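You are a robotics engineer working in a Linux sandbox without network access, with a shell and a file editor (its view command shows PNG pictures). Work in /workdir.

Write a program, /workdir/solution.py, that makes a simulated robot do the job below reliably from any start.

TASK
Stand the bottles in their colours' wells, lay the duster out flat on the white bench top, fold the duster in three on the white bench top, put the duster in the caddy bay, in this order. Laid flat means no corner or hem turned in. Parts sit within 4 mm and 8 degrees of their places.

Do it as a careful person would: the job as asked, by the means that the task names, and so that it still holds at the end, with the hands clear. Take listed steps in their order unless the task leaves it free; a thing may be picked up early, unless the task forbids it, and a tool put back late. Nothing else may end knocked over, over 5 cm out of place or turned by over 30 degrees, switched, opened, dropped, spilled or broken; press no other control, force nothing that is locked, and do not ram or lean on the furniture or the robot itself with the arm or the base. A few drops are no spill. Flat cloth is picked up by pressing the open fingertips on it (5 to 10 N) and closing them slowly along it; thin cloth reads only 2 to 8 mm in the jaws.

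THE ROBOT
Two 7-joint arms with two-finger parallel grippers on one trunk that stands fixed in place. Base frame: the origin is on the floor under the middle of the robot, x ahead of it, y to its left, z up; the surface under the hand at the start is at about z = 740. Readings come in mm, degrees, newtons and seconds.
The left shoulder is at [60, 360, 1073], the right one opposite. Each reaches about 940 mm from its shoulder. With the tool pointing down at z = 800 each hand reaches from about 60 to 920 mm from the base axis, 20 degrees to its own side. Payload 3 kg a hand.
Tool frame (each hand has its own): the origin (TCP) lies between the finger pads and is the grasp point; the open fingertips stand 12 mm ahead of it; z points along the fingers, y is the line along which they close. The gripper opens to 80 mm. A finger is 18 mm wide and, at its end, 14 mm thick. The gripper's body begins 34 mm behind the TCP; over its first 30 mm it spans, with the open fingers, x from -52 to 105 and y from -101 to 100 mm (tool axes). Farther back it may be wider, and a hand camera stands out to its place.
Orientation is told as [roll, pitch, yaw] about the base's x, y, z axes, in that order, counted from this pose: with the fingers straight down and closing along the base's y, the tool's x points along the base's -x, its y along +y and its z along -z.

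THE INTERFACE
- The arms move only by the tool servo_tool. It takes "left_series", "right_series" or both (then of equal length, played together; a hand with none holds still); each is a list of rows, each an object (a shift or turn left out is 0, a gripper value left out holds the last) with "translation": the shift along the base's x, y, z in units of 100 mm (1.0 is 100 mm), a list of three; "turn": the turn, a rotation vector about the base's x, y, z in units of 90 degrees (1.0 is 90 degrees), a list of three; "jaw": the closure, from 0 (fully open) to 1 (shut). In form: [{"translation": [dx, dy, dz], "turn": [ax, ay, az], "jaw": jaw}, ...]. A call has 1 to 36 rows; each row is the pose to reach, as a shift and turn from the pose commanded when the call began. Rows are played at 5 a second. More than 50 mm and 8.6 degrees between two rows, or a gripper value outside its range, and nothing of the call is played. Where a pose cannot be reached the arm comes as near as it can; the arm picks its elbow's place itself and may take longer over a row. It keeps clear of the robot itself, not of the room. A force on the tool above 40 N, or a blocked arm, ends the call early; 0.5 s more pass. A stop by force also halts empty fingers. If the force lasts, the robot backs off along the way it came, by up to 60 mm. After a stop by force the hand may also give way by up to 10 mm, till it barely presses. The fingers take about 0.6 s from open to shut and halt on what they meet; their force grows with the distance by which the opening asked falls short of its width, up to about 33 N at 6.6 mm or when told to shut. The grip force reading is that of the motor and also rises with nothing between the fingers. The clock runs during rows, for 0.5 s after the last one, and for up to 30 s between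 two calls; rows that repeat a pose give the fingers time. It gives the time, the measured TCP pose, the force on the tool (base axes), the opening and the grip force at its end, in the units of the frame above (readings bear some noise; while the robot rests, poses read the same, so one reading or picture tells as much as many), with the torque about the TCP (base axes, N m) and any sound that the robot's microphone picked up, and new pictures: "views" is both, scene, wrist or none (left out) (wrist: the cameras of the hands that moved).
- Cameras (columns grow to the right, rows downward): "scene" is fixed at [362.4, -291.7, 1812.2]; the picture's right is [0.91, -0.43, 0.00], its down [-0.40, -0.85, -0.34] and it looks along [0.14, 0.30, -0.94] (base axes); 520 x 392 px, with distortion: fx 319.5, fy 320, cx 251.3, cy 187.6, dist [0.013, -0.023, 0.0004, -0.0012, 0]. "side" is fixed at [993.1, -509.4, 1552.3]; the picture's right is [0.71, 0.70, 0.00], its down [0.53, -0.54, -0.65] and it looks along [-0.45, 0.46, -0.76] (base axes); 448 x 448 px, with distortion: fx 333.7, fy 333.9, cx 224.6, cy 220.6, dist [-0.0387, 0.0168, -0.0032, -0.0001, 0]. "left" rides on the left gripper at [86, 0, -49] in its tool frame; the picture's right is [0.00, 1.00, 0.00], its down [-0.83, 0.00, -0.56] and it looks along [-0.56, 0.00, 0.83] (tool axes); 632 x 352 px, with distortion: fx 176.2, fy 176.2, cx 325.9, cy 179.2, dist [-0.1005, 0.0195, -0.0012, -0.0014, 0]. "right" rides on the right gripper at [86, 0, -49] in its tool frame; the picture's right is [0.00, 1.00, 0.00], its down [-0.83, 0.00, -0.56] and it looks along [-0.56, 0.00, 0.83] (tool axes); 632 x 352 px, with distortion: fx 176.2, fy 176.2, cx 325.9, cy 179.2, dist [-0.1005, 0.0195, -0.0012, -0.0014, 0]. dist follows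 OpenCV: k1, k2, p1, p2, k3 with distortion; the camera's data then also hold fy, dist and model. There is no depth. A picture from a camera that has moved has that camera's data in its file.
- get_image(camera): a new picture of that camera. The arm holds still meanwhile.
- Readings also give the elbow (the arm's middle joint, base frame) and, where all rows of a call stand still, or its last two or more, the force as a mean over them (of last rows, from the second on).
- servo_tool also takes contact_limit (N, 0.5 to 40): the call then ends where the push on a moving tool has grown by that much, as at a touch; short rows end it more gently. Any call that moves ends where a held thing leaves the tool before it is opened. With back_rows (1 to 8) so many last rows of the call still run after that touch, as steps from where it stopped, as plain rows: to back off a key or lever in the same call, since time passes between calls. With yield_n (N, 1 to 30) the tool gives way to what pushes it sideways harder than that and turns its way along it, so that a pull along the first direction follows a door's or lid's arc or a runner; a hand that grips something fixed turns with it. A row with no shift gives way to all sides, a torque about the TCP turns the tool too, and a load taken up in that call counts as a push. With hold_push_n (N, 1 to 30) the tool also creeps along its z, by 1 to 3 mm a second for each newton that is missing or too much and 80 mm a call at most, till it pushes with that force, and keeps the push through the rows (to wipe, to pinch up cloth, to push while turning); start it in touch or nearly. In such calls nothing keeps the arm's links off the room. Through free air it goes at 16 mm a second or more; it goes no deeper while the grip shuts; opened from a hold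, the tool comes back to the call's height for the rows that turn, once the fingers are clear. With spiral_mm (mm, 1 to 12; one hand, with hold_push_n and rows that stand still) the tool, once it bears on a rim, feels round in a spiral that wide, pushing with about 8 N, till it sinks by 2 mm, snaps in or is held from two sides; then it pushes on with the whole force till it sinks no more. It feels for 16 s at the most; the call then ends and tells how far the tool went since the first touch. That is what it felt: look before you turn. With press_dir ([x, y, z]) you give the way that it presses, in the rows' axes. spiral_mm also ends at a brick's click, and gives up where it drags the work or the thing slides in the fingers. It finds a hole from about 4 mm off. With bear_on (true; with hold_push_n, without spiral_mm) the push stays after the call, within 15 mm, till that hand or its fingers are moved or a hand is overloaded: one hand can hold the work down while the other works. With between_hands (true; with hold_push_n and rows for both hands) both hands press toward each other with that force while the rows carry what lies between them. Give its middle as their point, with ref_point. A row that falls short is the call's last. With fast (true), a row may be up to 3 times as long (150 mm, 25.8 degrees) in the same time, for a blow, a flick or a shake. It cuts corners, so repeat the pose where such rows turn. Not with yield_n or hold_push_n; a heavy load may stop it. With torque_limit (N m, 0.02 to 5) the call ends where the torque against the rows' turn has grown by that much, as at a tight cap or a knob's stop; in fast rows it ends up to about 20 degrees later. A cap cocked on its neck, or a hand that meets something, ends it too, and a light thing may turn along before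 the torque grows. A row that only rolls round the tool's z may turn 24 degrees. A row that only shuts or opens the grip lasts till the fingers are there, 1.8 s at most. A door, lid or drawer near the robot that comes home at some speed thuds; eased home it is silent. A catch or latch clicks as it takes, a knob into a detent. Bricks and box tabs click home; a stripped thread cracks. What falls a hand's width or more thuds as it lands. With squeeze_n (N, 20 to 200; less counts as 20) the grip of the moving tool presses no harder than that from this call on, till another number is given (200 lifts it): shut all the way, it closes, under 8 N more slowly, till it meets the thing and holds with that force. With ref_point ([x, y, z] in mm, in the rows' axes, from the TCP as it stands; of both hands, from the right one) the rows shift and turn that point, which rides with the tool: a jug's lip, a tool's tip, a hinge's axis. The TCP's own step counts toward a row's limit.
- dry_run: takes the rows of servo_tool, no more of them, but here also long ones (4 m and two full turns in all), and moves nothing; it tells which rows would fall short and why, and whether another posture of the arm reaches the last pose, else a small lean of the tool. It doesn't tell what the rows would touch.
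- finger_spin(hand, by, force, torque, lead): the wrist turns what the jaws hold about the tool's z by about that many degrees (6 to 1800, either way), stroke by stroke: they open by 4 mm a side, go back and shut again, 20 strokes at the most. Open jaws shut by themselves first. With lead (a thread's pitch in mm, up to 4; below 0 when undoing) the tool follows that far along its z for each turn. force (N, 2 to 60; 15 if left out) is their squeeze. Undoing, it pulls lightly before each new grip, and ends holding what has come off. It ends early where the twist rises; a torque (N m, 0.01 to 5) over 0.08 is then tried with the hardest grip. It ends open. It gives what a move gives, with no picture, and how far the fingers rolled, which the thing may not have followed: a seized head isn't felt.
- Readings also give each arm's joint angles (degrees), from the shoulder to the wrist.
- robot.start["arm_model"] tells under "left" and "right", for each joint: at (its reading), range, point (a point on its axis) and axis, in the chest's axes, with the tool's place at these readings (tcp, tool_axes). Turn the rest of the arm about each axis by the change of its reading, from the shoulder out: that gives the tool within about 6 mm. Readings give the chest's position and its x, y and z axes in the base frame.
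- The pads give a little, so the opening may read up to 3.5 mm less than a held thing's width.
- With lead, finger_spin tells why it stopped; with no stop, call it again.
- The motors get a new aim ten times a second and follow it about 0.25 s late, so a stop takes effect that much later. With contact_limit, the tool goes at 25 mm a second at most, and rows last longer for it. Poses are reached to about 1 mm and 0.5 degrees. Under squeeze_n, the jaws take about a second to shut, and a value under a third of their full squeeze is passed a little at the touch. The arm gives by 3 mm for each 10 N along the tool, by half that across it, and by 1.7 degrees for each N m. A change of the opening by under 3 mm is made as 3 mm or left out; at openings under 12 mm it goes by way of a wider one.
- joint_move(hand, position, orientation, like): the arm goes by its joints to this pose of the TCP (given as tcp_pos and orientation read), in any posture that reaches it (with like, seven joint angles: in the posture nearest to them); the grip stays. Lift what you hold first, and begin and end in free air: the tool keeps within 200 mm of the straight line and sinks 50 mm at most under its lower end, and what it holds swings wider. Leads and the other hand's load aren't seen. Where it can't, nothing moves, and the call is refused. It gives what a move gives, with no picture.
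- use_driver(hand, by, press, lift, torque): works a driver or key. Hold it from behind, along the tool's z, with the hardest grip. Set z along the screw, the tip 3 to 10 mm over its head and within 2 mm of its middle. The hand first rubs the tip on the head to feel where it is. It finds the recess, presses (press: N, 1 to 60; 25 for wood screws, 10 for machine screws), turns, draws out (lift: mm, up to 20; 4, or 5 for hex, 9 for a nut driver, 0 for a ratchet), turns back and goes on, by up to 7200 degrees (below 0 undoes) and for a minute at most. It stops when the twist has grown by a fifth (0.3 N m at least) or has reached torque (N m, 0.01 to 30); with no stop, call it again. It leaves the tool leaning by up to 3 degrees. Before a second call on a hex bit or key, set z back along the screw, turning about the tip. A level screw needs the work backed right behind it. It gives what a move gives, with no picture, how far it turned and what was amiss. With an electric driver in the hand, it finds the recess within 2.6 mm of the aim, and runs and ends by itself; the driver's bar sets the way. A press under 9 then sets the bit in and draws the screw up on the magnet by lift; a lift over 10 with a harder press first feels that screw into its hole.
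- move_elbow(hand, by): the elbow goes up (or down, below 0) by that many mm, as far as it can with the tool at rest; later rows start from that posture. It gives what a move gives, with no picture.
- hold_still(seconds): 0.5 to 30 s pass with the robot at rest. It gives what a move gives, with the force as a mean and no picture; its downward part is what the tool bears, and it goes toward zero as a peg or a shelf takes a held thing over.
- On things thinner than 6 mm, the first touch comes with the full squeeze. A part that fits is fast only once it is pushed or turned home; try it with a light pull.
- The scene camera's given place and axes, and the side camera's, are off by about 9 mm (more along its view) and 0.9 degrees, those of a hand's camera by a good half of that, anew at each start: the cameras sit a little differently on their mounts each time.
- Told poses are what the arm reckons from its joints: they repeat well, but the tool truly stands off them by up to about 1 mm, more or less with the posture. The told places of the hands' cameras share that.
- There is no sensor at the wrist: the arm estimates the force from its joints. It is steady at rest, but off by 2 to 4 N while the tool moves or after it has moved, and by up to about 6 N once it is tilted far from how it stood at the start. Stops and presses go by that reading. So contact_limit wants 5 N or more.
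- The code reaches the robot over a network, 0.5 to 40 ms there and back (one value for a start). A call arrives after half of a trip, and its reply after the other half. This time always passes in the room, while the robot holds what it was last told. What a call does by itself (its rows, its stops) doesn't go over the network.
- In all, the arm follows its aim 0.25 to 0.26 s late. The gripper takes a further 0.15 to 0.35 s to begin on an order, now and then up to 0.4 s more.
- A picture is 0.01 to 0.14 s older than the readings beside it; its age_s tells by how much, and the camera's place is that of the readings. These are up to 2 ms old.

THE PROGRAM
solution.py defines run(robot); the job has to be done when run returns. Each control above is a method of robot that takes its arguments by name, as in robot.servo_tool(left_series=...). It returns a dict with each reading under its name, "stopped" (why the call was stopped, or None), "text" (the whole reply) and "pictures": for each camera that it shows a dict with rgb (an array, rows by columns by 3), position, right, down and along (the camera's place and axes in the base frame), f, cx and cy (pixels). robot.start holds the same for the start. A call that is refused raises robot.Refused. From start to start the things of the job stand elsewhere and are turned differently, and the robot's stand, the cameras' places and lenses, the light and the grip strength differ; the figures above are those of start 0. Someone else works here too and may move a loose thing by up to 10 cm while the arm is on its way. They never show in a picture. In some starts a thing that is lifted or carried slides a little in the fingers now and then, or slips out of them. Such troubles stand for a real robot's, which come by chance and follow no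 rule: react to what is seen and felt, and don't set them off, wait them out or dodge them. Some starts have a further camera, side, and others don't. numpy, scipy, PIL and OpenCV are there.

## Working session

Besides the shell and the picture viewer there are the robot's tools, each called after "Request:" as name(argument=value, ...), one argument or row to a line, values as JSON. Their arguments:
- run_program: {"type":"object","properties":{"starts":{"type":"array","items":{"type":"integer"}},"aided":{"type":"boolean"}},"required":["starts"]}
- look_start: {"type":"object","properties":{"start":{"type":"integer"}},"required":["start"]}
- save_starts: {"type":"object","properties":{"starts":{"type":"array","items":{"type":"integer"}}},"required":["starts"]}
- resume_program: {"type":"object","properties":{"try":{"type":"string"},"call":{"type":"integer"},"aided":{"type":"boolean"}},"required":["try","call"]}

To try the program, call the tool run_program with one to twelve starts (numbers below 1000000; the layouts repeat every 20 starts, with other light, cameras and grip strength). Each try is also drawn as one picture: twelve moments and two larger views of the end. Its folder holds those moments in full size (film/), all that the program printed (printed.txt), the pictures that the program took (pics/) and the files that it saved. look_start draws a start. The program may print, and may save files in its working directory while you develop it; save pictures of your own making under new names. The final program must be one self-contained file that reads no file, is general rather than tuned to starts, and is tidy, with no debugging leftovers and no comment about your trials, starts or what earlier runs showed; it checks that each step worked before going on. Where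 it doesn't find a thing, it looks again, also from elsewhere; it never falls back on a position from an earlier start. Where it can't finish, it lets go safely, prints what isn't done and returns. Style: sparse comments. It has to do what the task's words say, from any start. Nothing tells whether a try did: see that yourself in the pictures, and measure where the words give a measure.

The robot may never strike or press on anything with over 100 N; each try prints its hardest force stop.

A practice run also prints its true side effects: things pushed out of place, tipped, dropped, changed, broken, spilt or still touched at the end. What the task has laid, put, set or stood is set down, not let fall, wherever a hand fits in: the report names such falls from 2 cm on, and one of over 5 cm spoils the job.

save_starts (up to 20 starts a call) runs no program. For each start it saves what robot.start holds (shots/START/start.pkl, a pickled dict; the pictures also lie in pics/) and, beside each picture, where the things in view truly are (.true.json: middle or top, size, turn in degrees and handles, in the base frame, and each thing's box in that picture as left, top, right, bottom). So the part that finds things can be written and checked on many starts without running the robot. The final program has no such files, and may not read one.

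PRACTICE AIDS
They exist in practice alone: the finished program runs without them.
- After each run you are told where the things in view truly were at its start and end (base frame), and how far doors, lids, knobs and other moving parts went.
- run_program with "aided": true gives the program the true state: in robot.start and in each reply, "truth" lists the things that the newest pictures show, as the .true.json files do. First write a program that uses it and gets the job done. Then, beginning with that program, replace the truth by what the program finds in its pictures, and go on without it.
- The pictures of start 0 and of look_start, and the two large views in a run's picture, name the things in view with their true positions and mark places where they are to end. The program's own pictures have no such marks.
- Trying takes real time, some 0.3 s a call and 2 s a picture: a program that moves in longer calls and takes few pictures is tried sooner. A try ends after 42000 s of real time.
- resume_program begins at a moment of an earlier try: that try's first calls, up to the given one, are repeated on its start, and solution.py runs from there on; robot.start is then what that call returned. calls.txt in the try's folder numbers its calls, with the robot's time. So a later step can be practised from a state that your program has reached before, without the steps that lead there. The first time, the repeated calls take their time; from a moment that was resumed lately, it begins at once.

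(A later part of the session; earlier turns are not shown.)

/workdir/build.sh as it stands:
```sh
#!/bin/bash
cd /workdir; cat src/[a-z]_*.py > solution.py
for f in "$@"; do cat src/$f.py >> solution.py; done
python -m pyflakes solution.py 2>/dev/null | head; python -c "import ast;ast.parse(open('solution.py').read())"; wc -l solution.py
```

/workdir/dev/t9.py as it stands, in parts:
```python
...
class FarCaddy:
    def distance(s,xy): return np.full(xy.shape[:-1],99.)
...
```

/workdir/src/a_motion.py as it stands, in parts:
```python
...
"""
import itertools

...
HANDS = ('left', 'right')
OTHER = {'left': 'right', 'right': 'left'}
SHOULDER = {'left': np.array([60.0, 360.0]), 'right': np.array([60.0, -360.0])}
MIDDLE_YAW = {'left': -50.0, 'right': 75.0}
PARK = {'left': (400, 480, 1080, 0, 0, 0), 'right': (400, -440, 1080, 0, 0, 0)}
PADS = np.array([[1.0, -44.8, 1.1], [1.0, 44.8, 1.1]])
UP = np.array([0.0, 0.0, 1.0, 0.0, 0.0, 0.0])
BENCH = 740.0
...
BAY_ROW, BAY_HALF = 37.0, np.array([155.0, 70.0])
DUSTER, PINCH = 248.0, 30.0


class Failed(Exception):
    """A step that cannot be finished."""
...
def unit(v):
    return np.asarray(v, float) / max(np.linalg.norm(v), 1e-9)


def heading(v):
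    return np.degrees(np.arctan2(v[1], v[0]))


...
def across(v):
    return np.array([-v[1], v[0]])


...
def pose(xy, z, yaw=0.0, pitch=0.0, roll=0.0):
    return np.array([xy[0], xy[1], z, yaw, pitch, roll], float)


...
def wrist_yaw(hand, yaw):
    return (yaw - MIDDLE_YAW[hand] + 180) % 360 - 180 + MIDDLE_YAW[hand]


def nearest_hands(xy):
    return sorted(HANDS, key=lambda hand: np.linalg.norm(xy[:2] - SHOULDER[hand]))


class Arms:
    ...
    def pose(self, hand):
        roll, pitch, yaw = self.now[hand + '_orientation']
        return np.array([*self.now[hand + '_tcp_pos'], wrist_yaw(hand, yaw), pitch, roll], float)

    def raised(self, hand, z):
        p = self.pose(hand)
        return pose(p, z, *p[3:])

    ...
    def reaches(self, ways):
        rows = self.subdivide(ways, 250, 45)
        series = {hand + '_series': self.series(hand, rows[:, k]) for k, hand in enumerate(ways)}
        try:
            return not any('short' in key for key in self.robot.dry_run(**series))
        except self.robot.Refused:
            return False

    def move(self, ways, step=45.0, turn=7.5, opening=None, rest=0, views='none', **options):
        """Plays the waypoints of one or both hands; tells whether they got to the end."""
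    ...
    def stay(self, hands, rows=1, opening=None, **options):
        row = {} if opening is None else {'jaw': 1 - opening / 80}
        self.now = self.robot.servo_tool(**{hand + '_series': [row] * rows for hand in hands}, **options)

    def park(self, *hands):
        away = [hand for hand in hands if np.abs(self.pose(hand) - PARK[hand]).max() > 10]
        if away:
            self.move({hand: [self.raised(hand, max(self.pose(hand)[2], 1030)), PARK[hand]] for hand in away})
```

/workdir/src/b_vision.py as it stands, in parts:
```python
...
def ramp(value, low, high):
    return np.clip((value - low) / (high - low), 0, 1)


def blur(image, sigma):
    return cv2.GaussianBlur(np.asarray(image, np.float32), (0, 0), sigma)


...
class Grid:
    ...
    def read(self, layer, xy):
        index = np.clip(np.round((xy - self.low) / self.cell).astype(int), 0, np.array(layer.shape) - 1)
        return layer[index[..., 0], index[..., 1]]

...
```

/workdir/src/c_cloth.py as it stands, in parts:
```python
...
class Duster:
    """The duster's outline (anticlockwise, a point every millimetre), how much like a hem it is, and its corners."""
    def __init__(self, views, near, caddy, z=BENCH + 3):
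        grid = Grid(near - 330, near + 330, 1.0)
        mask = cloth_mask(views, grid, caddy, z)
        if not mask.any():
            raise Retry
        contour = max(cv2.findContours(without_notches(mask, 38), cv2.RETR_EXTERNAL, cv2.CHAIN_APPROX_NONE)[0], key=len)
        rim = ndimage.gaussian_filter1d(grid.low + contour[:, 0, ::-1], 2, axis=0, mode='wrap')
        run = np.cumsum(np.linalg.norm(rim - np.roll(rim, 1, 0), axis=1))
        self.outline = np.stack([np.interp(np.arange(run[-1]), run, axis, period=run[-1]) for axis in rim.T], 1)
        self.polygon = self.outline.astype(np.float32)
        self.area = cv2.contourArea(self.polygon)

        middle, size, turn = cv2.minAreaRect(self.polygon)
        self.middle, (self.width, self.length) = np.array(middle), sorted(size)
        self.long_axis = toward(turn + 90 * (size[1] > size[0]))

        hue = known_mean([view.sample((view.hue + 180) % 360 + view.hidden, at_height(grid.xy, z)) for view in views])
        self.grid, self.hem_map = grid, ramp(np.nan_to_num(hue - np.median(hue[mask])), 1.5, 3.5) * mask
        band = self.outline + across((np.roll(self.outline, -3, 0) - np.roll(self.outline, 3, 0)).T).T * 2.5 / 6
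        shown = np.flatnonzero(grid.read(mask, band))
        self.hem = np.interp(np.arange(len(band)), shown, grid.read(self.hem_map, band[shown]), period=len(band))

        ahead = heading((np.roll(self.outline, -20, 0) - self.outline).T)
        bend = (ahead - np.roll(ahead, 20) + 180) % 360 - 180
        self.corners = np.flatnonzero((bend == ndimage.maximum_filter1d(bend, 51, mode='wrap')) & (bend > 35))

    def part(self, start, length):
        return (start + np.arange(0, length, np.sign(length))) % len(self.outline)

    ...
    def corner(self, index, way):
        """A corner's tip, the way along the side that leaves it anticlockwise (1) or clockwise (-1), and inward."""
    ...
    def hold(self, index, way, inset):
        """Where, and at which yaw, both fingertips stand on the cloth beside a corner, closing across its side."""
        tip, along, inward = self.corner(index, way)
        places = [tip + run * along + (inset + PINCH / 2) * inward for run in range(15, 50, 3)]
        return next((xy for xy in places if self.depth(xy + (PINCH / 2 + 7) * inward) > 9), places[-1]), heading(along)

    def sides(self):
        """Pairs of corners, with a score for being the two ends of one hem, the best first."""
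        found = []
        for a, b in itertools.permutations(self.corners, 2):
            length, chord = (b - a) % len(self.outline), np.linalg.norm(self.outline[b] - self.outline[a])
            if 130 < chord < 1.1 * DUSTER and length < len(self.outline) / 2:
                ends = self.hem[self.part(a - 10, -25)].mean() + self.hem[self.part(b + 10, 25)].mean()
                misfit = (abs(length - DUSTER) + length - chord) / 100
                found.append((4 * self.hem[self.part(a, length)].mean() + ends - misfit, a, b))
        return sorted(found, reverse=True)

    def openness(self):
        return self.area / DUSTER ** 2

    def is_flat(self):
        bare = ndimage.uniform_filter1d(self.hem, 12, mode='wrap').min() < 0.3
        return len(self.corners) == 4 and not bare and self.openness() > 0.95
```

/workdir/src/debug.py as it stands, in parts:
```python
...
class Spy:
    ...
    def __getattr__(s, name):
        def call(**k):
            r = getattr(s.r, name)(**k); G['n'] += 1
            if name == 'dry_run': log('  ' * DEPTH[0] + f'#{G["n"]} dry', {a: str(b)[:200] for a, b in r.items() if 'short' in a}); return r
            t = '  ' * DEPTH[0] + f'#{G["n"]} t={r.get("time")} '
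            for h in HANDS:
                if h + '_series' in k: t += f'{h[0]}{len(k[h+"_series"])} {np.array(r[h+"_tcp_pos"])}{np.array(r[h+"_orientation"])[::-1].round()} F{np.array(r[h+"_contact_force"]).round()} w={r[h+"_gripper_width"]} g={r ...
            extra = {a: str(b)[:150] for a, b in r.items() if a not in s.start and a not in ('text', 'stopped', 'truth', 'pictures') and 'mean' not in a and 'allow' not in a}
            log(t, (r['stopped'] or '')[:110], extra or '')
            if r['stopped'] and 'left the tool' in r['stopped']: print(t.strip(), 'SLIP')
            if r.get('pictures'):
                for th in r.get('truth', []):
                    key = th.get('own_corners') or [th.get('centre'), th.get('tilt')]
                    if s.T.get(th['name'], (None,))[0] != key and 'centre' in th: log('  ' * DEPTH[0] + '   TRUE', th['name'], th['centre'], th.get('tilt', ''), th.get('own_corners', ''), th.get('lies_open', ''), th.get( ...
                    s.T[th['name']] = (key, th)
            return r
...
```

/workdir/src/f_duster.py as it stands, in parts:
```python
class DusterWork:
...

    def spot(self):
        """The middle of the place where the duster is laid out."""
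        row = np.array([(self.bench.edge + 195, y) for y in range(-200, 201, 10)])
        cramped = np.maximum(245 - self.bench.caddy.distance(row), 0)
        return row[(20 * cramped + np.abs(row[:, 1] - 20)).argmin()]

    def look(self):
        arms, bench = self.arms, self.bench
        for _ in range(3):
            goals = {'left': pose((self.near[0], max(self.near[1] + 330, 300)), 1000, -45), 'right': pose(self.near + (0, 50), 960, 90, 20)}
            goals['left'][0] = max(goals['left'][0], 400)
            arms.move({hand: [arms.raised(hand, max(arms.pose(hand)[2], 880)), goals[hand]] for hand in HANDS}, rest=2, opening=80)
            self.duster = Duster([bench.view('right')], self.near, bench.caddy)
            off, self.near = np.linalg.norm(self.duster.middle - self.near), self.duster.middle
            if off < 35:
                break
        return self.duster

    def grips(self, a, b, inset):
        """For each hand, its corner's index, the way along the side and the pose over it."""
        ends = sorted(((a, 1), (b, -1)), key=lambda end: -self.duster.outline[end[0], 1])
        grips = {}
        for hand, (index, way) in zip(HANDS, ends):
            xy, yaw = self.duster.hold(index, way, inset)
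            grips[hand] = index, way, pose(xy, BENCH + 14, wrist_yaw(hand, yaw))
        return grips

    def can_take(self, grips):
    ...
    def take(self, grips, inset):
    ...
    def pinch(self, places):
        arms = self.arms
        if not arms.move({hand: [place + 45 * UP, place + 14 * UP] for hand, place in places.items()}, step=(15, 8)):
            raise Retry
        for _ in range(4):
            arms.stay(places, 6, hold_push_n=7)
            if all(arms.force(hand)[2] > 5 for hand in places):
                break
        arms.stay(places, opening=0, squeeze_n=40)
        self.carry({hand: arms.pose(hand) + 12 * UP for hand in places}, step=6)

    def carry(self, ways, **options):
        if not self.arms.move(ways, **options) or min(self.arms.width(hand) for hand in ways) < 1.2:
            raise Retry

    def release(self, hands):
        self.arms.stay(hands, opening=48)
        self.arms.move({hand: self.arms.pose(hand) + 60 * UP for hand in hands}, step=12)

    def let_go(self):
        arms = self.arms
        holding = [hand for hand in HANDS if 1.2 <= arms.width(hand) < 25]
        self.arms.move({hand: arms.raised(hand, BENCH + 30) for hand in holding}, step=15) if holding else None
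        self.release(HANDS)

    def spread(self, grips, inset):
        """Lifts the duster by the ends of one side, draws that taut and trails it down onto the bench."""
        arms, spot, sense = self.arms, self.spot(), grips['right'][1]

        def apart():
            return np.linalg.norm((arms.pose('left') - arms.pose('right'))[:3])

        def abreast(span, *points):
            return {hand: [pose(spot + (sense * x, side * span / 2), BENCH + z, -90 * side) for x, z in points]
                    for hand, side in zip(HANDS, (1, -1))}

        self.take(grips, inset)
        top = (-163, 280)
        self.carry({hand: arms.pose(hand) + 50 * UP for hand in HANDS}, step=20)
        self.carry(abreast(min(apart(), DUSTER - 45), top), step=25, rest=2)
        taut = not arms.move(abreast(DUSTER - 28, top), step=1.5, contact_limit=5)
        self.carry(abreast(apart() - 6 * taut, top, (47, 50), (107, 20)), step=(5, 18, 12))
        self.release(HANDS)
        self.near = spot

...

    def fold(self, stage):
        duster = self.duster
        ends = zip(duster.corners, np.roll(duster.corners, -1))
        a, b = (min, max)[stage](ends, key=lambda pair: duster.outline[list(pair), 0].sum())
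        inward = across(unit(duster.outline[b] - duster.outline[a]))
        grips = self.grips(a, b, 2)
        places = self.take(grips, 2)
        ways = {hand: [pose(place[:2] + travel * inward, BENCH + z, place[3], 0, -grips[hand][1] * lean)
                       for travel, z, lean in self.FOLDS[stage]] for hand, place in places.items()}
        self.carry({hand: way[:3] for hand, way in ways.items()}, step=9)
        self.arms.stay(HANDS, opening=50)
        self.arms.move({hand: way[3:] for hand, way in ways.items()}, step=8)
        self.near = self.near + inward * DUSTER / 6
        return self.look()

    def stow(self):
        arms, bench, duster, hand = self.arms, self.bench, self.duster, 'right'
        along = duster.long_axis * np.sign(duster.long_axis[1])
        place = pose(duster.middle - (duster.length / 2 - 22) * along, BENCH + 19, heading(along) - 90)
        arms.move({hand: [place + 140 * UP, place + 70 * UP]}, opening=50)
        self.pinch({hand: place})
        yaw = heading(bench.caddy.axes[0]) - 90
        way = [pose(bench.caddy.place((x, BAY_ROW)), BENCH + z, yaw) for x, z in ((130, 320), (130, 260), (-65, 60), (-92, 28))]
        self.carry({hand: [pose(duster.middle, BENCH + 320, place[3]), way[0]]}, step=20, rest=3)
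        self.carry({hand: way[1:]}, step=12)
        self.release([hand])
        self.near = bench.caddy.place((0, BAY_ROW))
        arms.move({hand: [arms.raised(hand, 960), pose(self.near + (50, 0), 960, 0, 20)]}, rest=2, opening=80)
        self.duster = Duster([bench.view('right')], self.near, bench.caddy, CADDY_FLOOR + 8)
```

View /workdir/v/a.png

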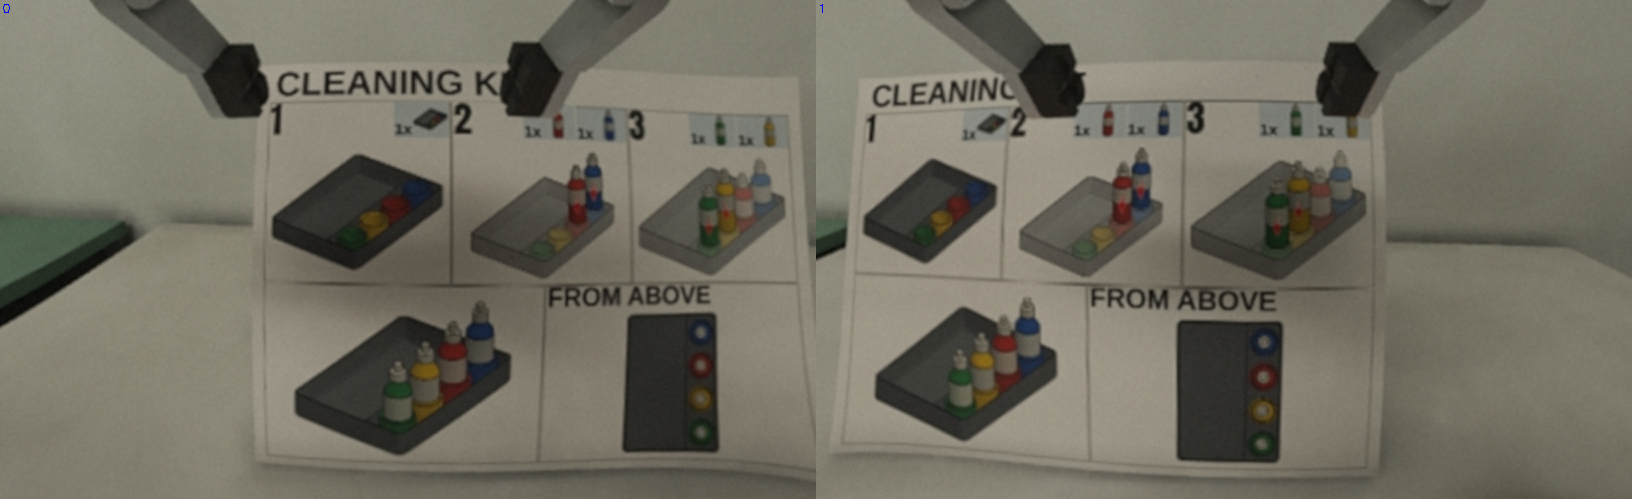

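```bash
cd /workdir && python - <<'E'
s=open('src/a_motion.py').read()
s=s.replace("DUSTER, PINCH = 248.0, 30.0\n","DUSTER_LENGTH, DUSTER_WIDTH, PINCH = 270.0, 243.0, 30.0\n")
s=s[:s.index("    def park(")]+'''    def twisted(self, hand):
        return abs(self.now[hand + '_joint angles'][2]) > 50

    def park(self, *hands):
        """Takes the hands out of the way, and the arms back to an upright posture."""
        def away(hand):
            return np.abs(self.pose(hand) - PARK[hand]).max() > 10

        ways = {hand: [self.raised(hand, max(self.pose(hand)[2], 1030)), PARK[hand]] for hand in hands if away(hand)}
        if ways and not self.move(ways):
            self.move({hand: way[0] + pose(80 * unit(way[0][:2] - SHOULDER[hand]), 0) for hand, way in ways.items()})
        for hand in hands:
            if self.pose(hand)[2] > 1000 and (away(hand) or self.twisted(hand)):
                with contextlib.suppress(self.robot.Refused):
                    self.now = self.robot.joint_move(hand=hand, position=PARK[hand][:3], orientation=[0, 0, 0], like=POSTURE)
'''
s=s.replace("import itertools","import contextlib\nimport itertools")
s=s.replace("PARK = {'left': (400, 480, 1080, 0, 0, 0), 'right': (400, -440, 1080, 0, 0, 0)}\n","PARK = {'left': [430, 460, 1080, 0, 0, 0], 'right': [430, -440, 1080, 0, 0, 0]}\nPOSTURE = [0, -30, 0, 145, 0, 65, 0]\n")
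open('src/a_motion.py','w').write(s)

s=open('src/c_cloth.py').read()
s=s[:s.index("    def sides(self):")]+'''    def sides(self):
        """Pairs of corners, with a score for being the two ends of one hem, the best first."""
        found = []
        for a, b in itertools.permutations(self.corners, 2):
            length, chord = (b - a) % len(self.outline), np.linalg.norm(self.outline[b] - self.outline[a])
            if 90 < chord < 1.1 * DUSTER_LENGTH and length < len(self.outline) / 2:
                ends = sum(self.hem[self.part(k + 4 * way, 30 * way)].mean() for k in (a, b) for way in (1, -1))
                misfit = max(DUSTER_WIDTH - chord, 0) / 200 + max(length - DUSTER_LENGTH, 0) / 40
                found.append((4 * self.hem[self.part(a, length)].mean() + ends - misfit, a, b))
        return sorted(found, reverse=True)

    def openness(self):
        return self.area / (DUSTER_LENGTH * DUSTER_WIDTH)

    def creases(self):
        """Which points of the outline are a fold rather than hem."""
        return ndimage.uniform_filter1d(self.hem, 8, mode='wrap') < 0.3

    def turned_under(self):
        """Whether there is a fold whose flap, with its hem, doesn't show on top."""
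        rays = self.outline + np.arange(7, 80)[:, None, None] * self.inward
        inner = ndimage.distance_transform_edt(self.mask) > 8
        on_top = self.grid.read(blur(self.hem_map, 1.5) * inner, rays).max(0) > 0.6
        labels, count = ndimage.label(self.creases())
        return any(on_top[labels == k + 1].mean() < 0.5 for k in range(count))
'''
s=s.replace('''        self.grid, self.hem_map = grid, ramp(np.nan_to_num(hue - np.median(hue[mask])), 1.5, 3.5) * mask
        band = self.outline + across((np.roll(self.outline, -3, 0) - np.roll(self.outline, 3, 0)).T).T * 2.5 / 6
''','''        self.grid, self.mask = grid, mask
        self.hem_map = ramp(np.nan_to_num(hue - np.median(hue[mask])), 1.5, 3.5) * mask
        self.inward = across((np.roll(self.outline, -3, 0) - np.roll(self.outline, 3, 0)).T).T / 6
        band = self.outline + 2.5 * self.inward
''')
open('src/c_cloth.py','w').write(s)

s=open('src/f_duster.py').read()
a=s.index("    def spot(self):"); b=s.index("    def grips(")
s=s[:a]+'''    def spot(self):
        """The middle of the place where the duster is laid out."""
        edge = self.bench.edge
        row = np.array([(np.clip(480, edge + 195, edge + 215), y) for y in range(-200, 201, 10)])
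        cramped = np.maximum(255 - self.bench.caddy.distance(row), 0)
        return row[(20 * cramped + np.abs(row[:, 1])).argmin()]

    def look(self):
        arms, bench = self.arms, self.bench
        arms.park('left', *['right'] * arms.twisted('right'))
        for _ in range(3):
            way = [arms.raised('right', max(arms.pose('right')[2], 900)), pose(self.near + (0, 55), 965, 90, 20)]
            self.duster = Duster(bench.look({'right': way}, opening=80), self.near, bench.caddy)
            off, self.near = np.linalg.norm(self.duster.middle - self.near), self.duster.middle
            if off < 35:
                break
        return self.duster

'''+s[b:]
a=s.index("    def spread("); b=s.index("    def fold(")
s=s[:a]+'''    def spread(self, grips, inset, overturn):
        """Lifts the duster by the ends of one side, draws that taut and trails it down onto the bench."""
        arms, spot, sense = self.arms, self.spot(), grips['left' if overturn else 'right'][1]

        def apart():
            return np.linalg.norm((arms.pose('left') - arms.pose('right'))[:3])

        def abreast(span, *points):
            return {hand: [pose(spot + (sense * x, side * span / 2), BENCH + z, -90 * side, 0, -side * sense * lean)
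                           for x, z, lean in points] for hand, side in zip(HANDS, (1, -1))}

        self.take(grips, inset)
        top = (-180, 280, 0)
        self.carry({hand: arms.pose(hand) + 50 * UP for hand in HANDS}, step=20)
        self.carry(abreast(apart() - 3, top), step=25, rest=2)
        taut = not arms.move(abreast(DUSTER_LENGTH - 32, top), step=1.5, contact_limit=5)
        span, self.near = apart() - 5 * taut, spot
        if overturn:
            self.carry(abreast(span, top, (55, 72, 20), (90, 55, 35)), step=(5, 18, 12))
            arms.stay(HANDS, opening=50)
            arms.move(abreast(span, (135, 60, 35), (135, 90, 0)), step=8)
        else:
            self.carry(abreast(span, top, (65, 55, 0), (105, 32, 0)), step=(5, 18, 12))
            self.release(HANDS, PINCH)

    def drag(self, corners):
        """Draws the duster by one corner toward where that corner would lie if it were laid out."""
        arms, duster, spot = self.arms, self.duster, self.spot()
        index = max(corners, key=lambda k: (duster.outline[k] - duster.middle) @ (spot + (60, 0) - duster.middle))
        xy, yaw = duster.hold(index, 1, 8)
        outward = unit(xy - duster.middle)
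        target = spot + np.clip(170 * outward, -115, 115)
        for hand in nearest_hands(xy):
            arms.park(OTHER[hand])
            for turn in sorted((wrist_yaw(hand, yaw), wrist_yaw(hand, yaw + 180)), key=abs):
                place, goal = pose(xy, BENCH + 14, turn), pose(target, BENCH + 30, turn)
                if arms.reaches({hand: [place + 140 * UP, place, goal]}):
                    arms.move({hand: [place + 140 * UP, place + 70 * UP]}, opening=PINCH)
                    self.pinch({hand: place})
                    self.carry({hand: goal}, step=15)
                    self.release([hand], PINCH)
                    self.near = target - 110 * outward
                    return
        raise Retry

    def smooth(self):
        """Sets the fingertips on the ends of the shorter diagonal and strokes them apart."""
        arms, duster = self.arms, self.duster
        tips = np.array([duster.corner(index, 1)[0] for index in duster.corners])
        ends = sorted(min(tips[::2], tips[1::2], key=lambda pair: np.linalg.norm(pair[0] - pair[1])), key=lambda xy: -xy[1])
        slack = np.hypot(DUSTER_LENGTH, DUSTER_WIDTH) - np.linalg.norm(ends[0] - ends[1])
        inward = {hand: unit(b - a) for hand, a, b in zip(HANDS, ends, ends[::-1])}
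        places = {hand: pose(tip + 28 * inward[hand], BENCH + 14, wrist_yaw(hand, heading(inward[hand])))
                  for hand, tip in zip(HANDS, ends)}
        if not arms.move({hand: [place + rise * UP for rise in (140, 40, 6)] for hand, place in places.items()},
                         step=(45, 45, 10), opening=4):
            raise Retry
        arms.stay(HANDS, 8, hold_push_n=4)
        stroke = np.clip(slack / 2 + 3, 4, 25)
        arms.move({hand: arms.pose(hand) - pose(stroke * inward[hand], 0) for hand in HANDS}, step=2, hold_push_n=4)
        arms.move({hand: arms.pose(hand) + 60 * UP for hand in HANDS}, step=12)

    def lay_flat(self):
        smoothed = missed = 0
        for _ in range(8):
            try:
                duster = self.look()
                creased = duster.creases().sum()
                if len(duster.corners) == 4 and duster.openness() > 0.85 and creased < 25:
                    if not creased and duster.openness() > (0.975, 0.97, 0.96, 0.93)[smoothed]:
                        return
                    if smoothed < (1 if creased else 3):
                        smoothed += 1
                        self.smooth()
                        continue
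                smoothed, overturn = 0, duster.turned_under()
                inset = (8 if overturn else 3) + 2 * missed
                sides = duster.sides()
                options = (self.grips(a, b, inset) for score, a, b in sides[:4] if score > sides[0][0] - 0.3)
                grips = next((grips for grips in options if self.can_take(grips)), None)
                if grips:
                    self.spread(grips, inset, overturn)
                else:
                    self.drag(sides[0][1:] if sides else duster.corners)
                missed = 0
            except Retry:
                missed += 1
                self.let_go()
        raise Failed('the duster could not be laid flat')

'''+s[b:]
s=s.replace('''    def release(self, hands):
        self.arms.stay(hands, opening=48)''','''    def release(self, hands, opening=40):
        self.arms.stay(hands, opening=opening)''')
s=s.replace("self.grips(a, b, 2)\n        places = self.take(grips, 2)","self.grips(a, b, 3)\n        places = self.take(grips, 3)").replace("inward * DUSTER / 6","inward * DUSTER_WIDTH / 6")
s=s.replace("[place + 45 * UP, place + 14 * UP]","[place + 45 * UP, place + 8 * UP]").replace("((130, 320), (130, 260), (-65, 60), (-92, 28))","((120, 330), (120, 280), (-80, 60), (-108, 32))").replace("BENCH + 320, place[3]","BENCH + 330, place[3]")
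open('src/f_duster.py','w').write(s)

s=open('src/debug.py').read()
s=s.replace(""" g={r[h+"_finger_force"]} '""",""" q3={r[h+"_joint angles"][2]:.0f} '""")
s+='''def _say(name, f):
    g = getattr(DusterWork, name)
    def w(self, *a, **k):
        print(f(*a), end=' '); return g(self, *a, **k)
    setattr(DusterWork, name, w)
_say('spread', lambda *a: 'FLIP' if a[-1] else 'SAME'); _say('drag', lambda *a: 'DRAG'); _say('smooth', lambda *a: 'SMOOTH'); _say('fold', lambda *a: 'FOLD')
'''
open('src/debug.py','w').write(s)
E
./build.sh debug run_all
```

```text
1343 solution.py
```

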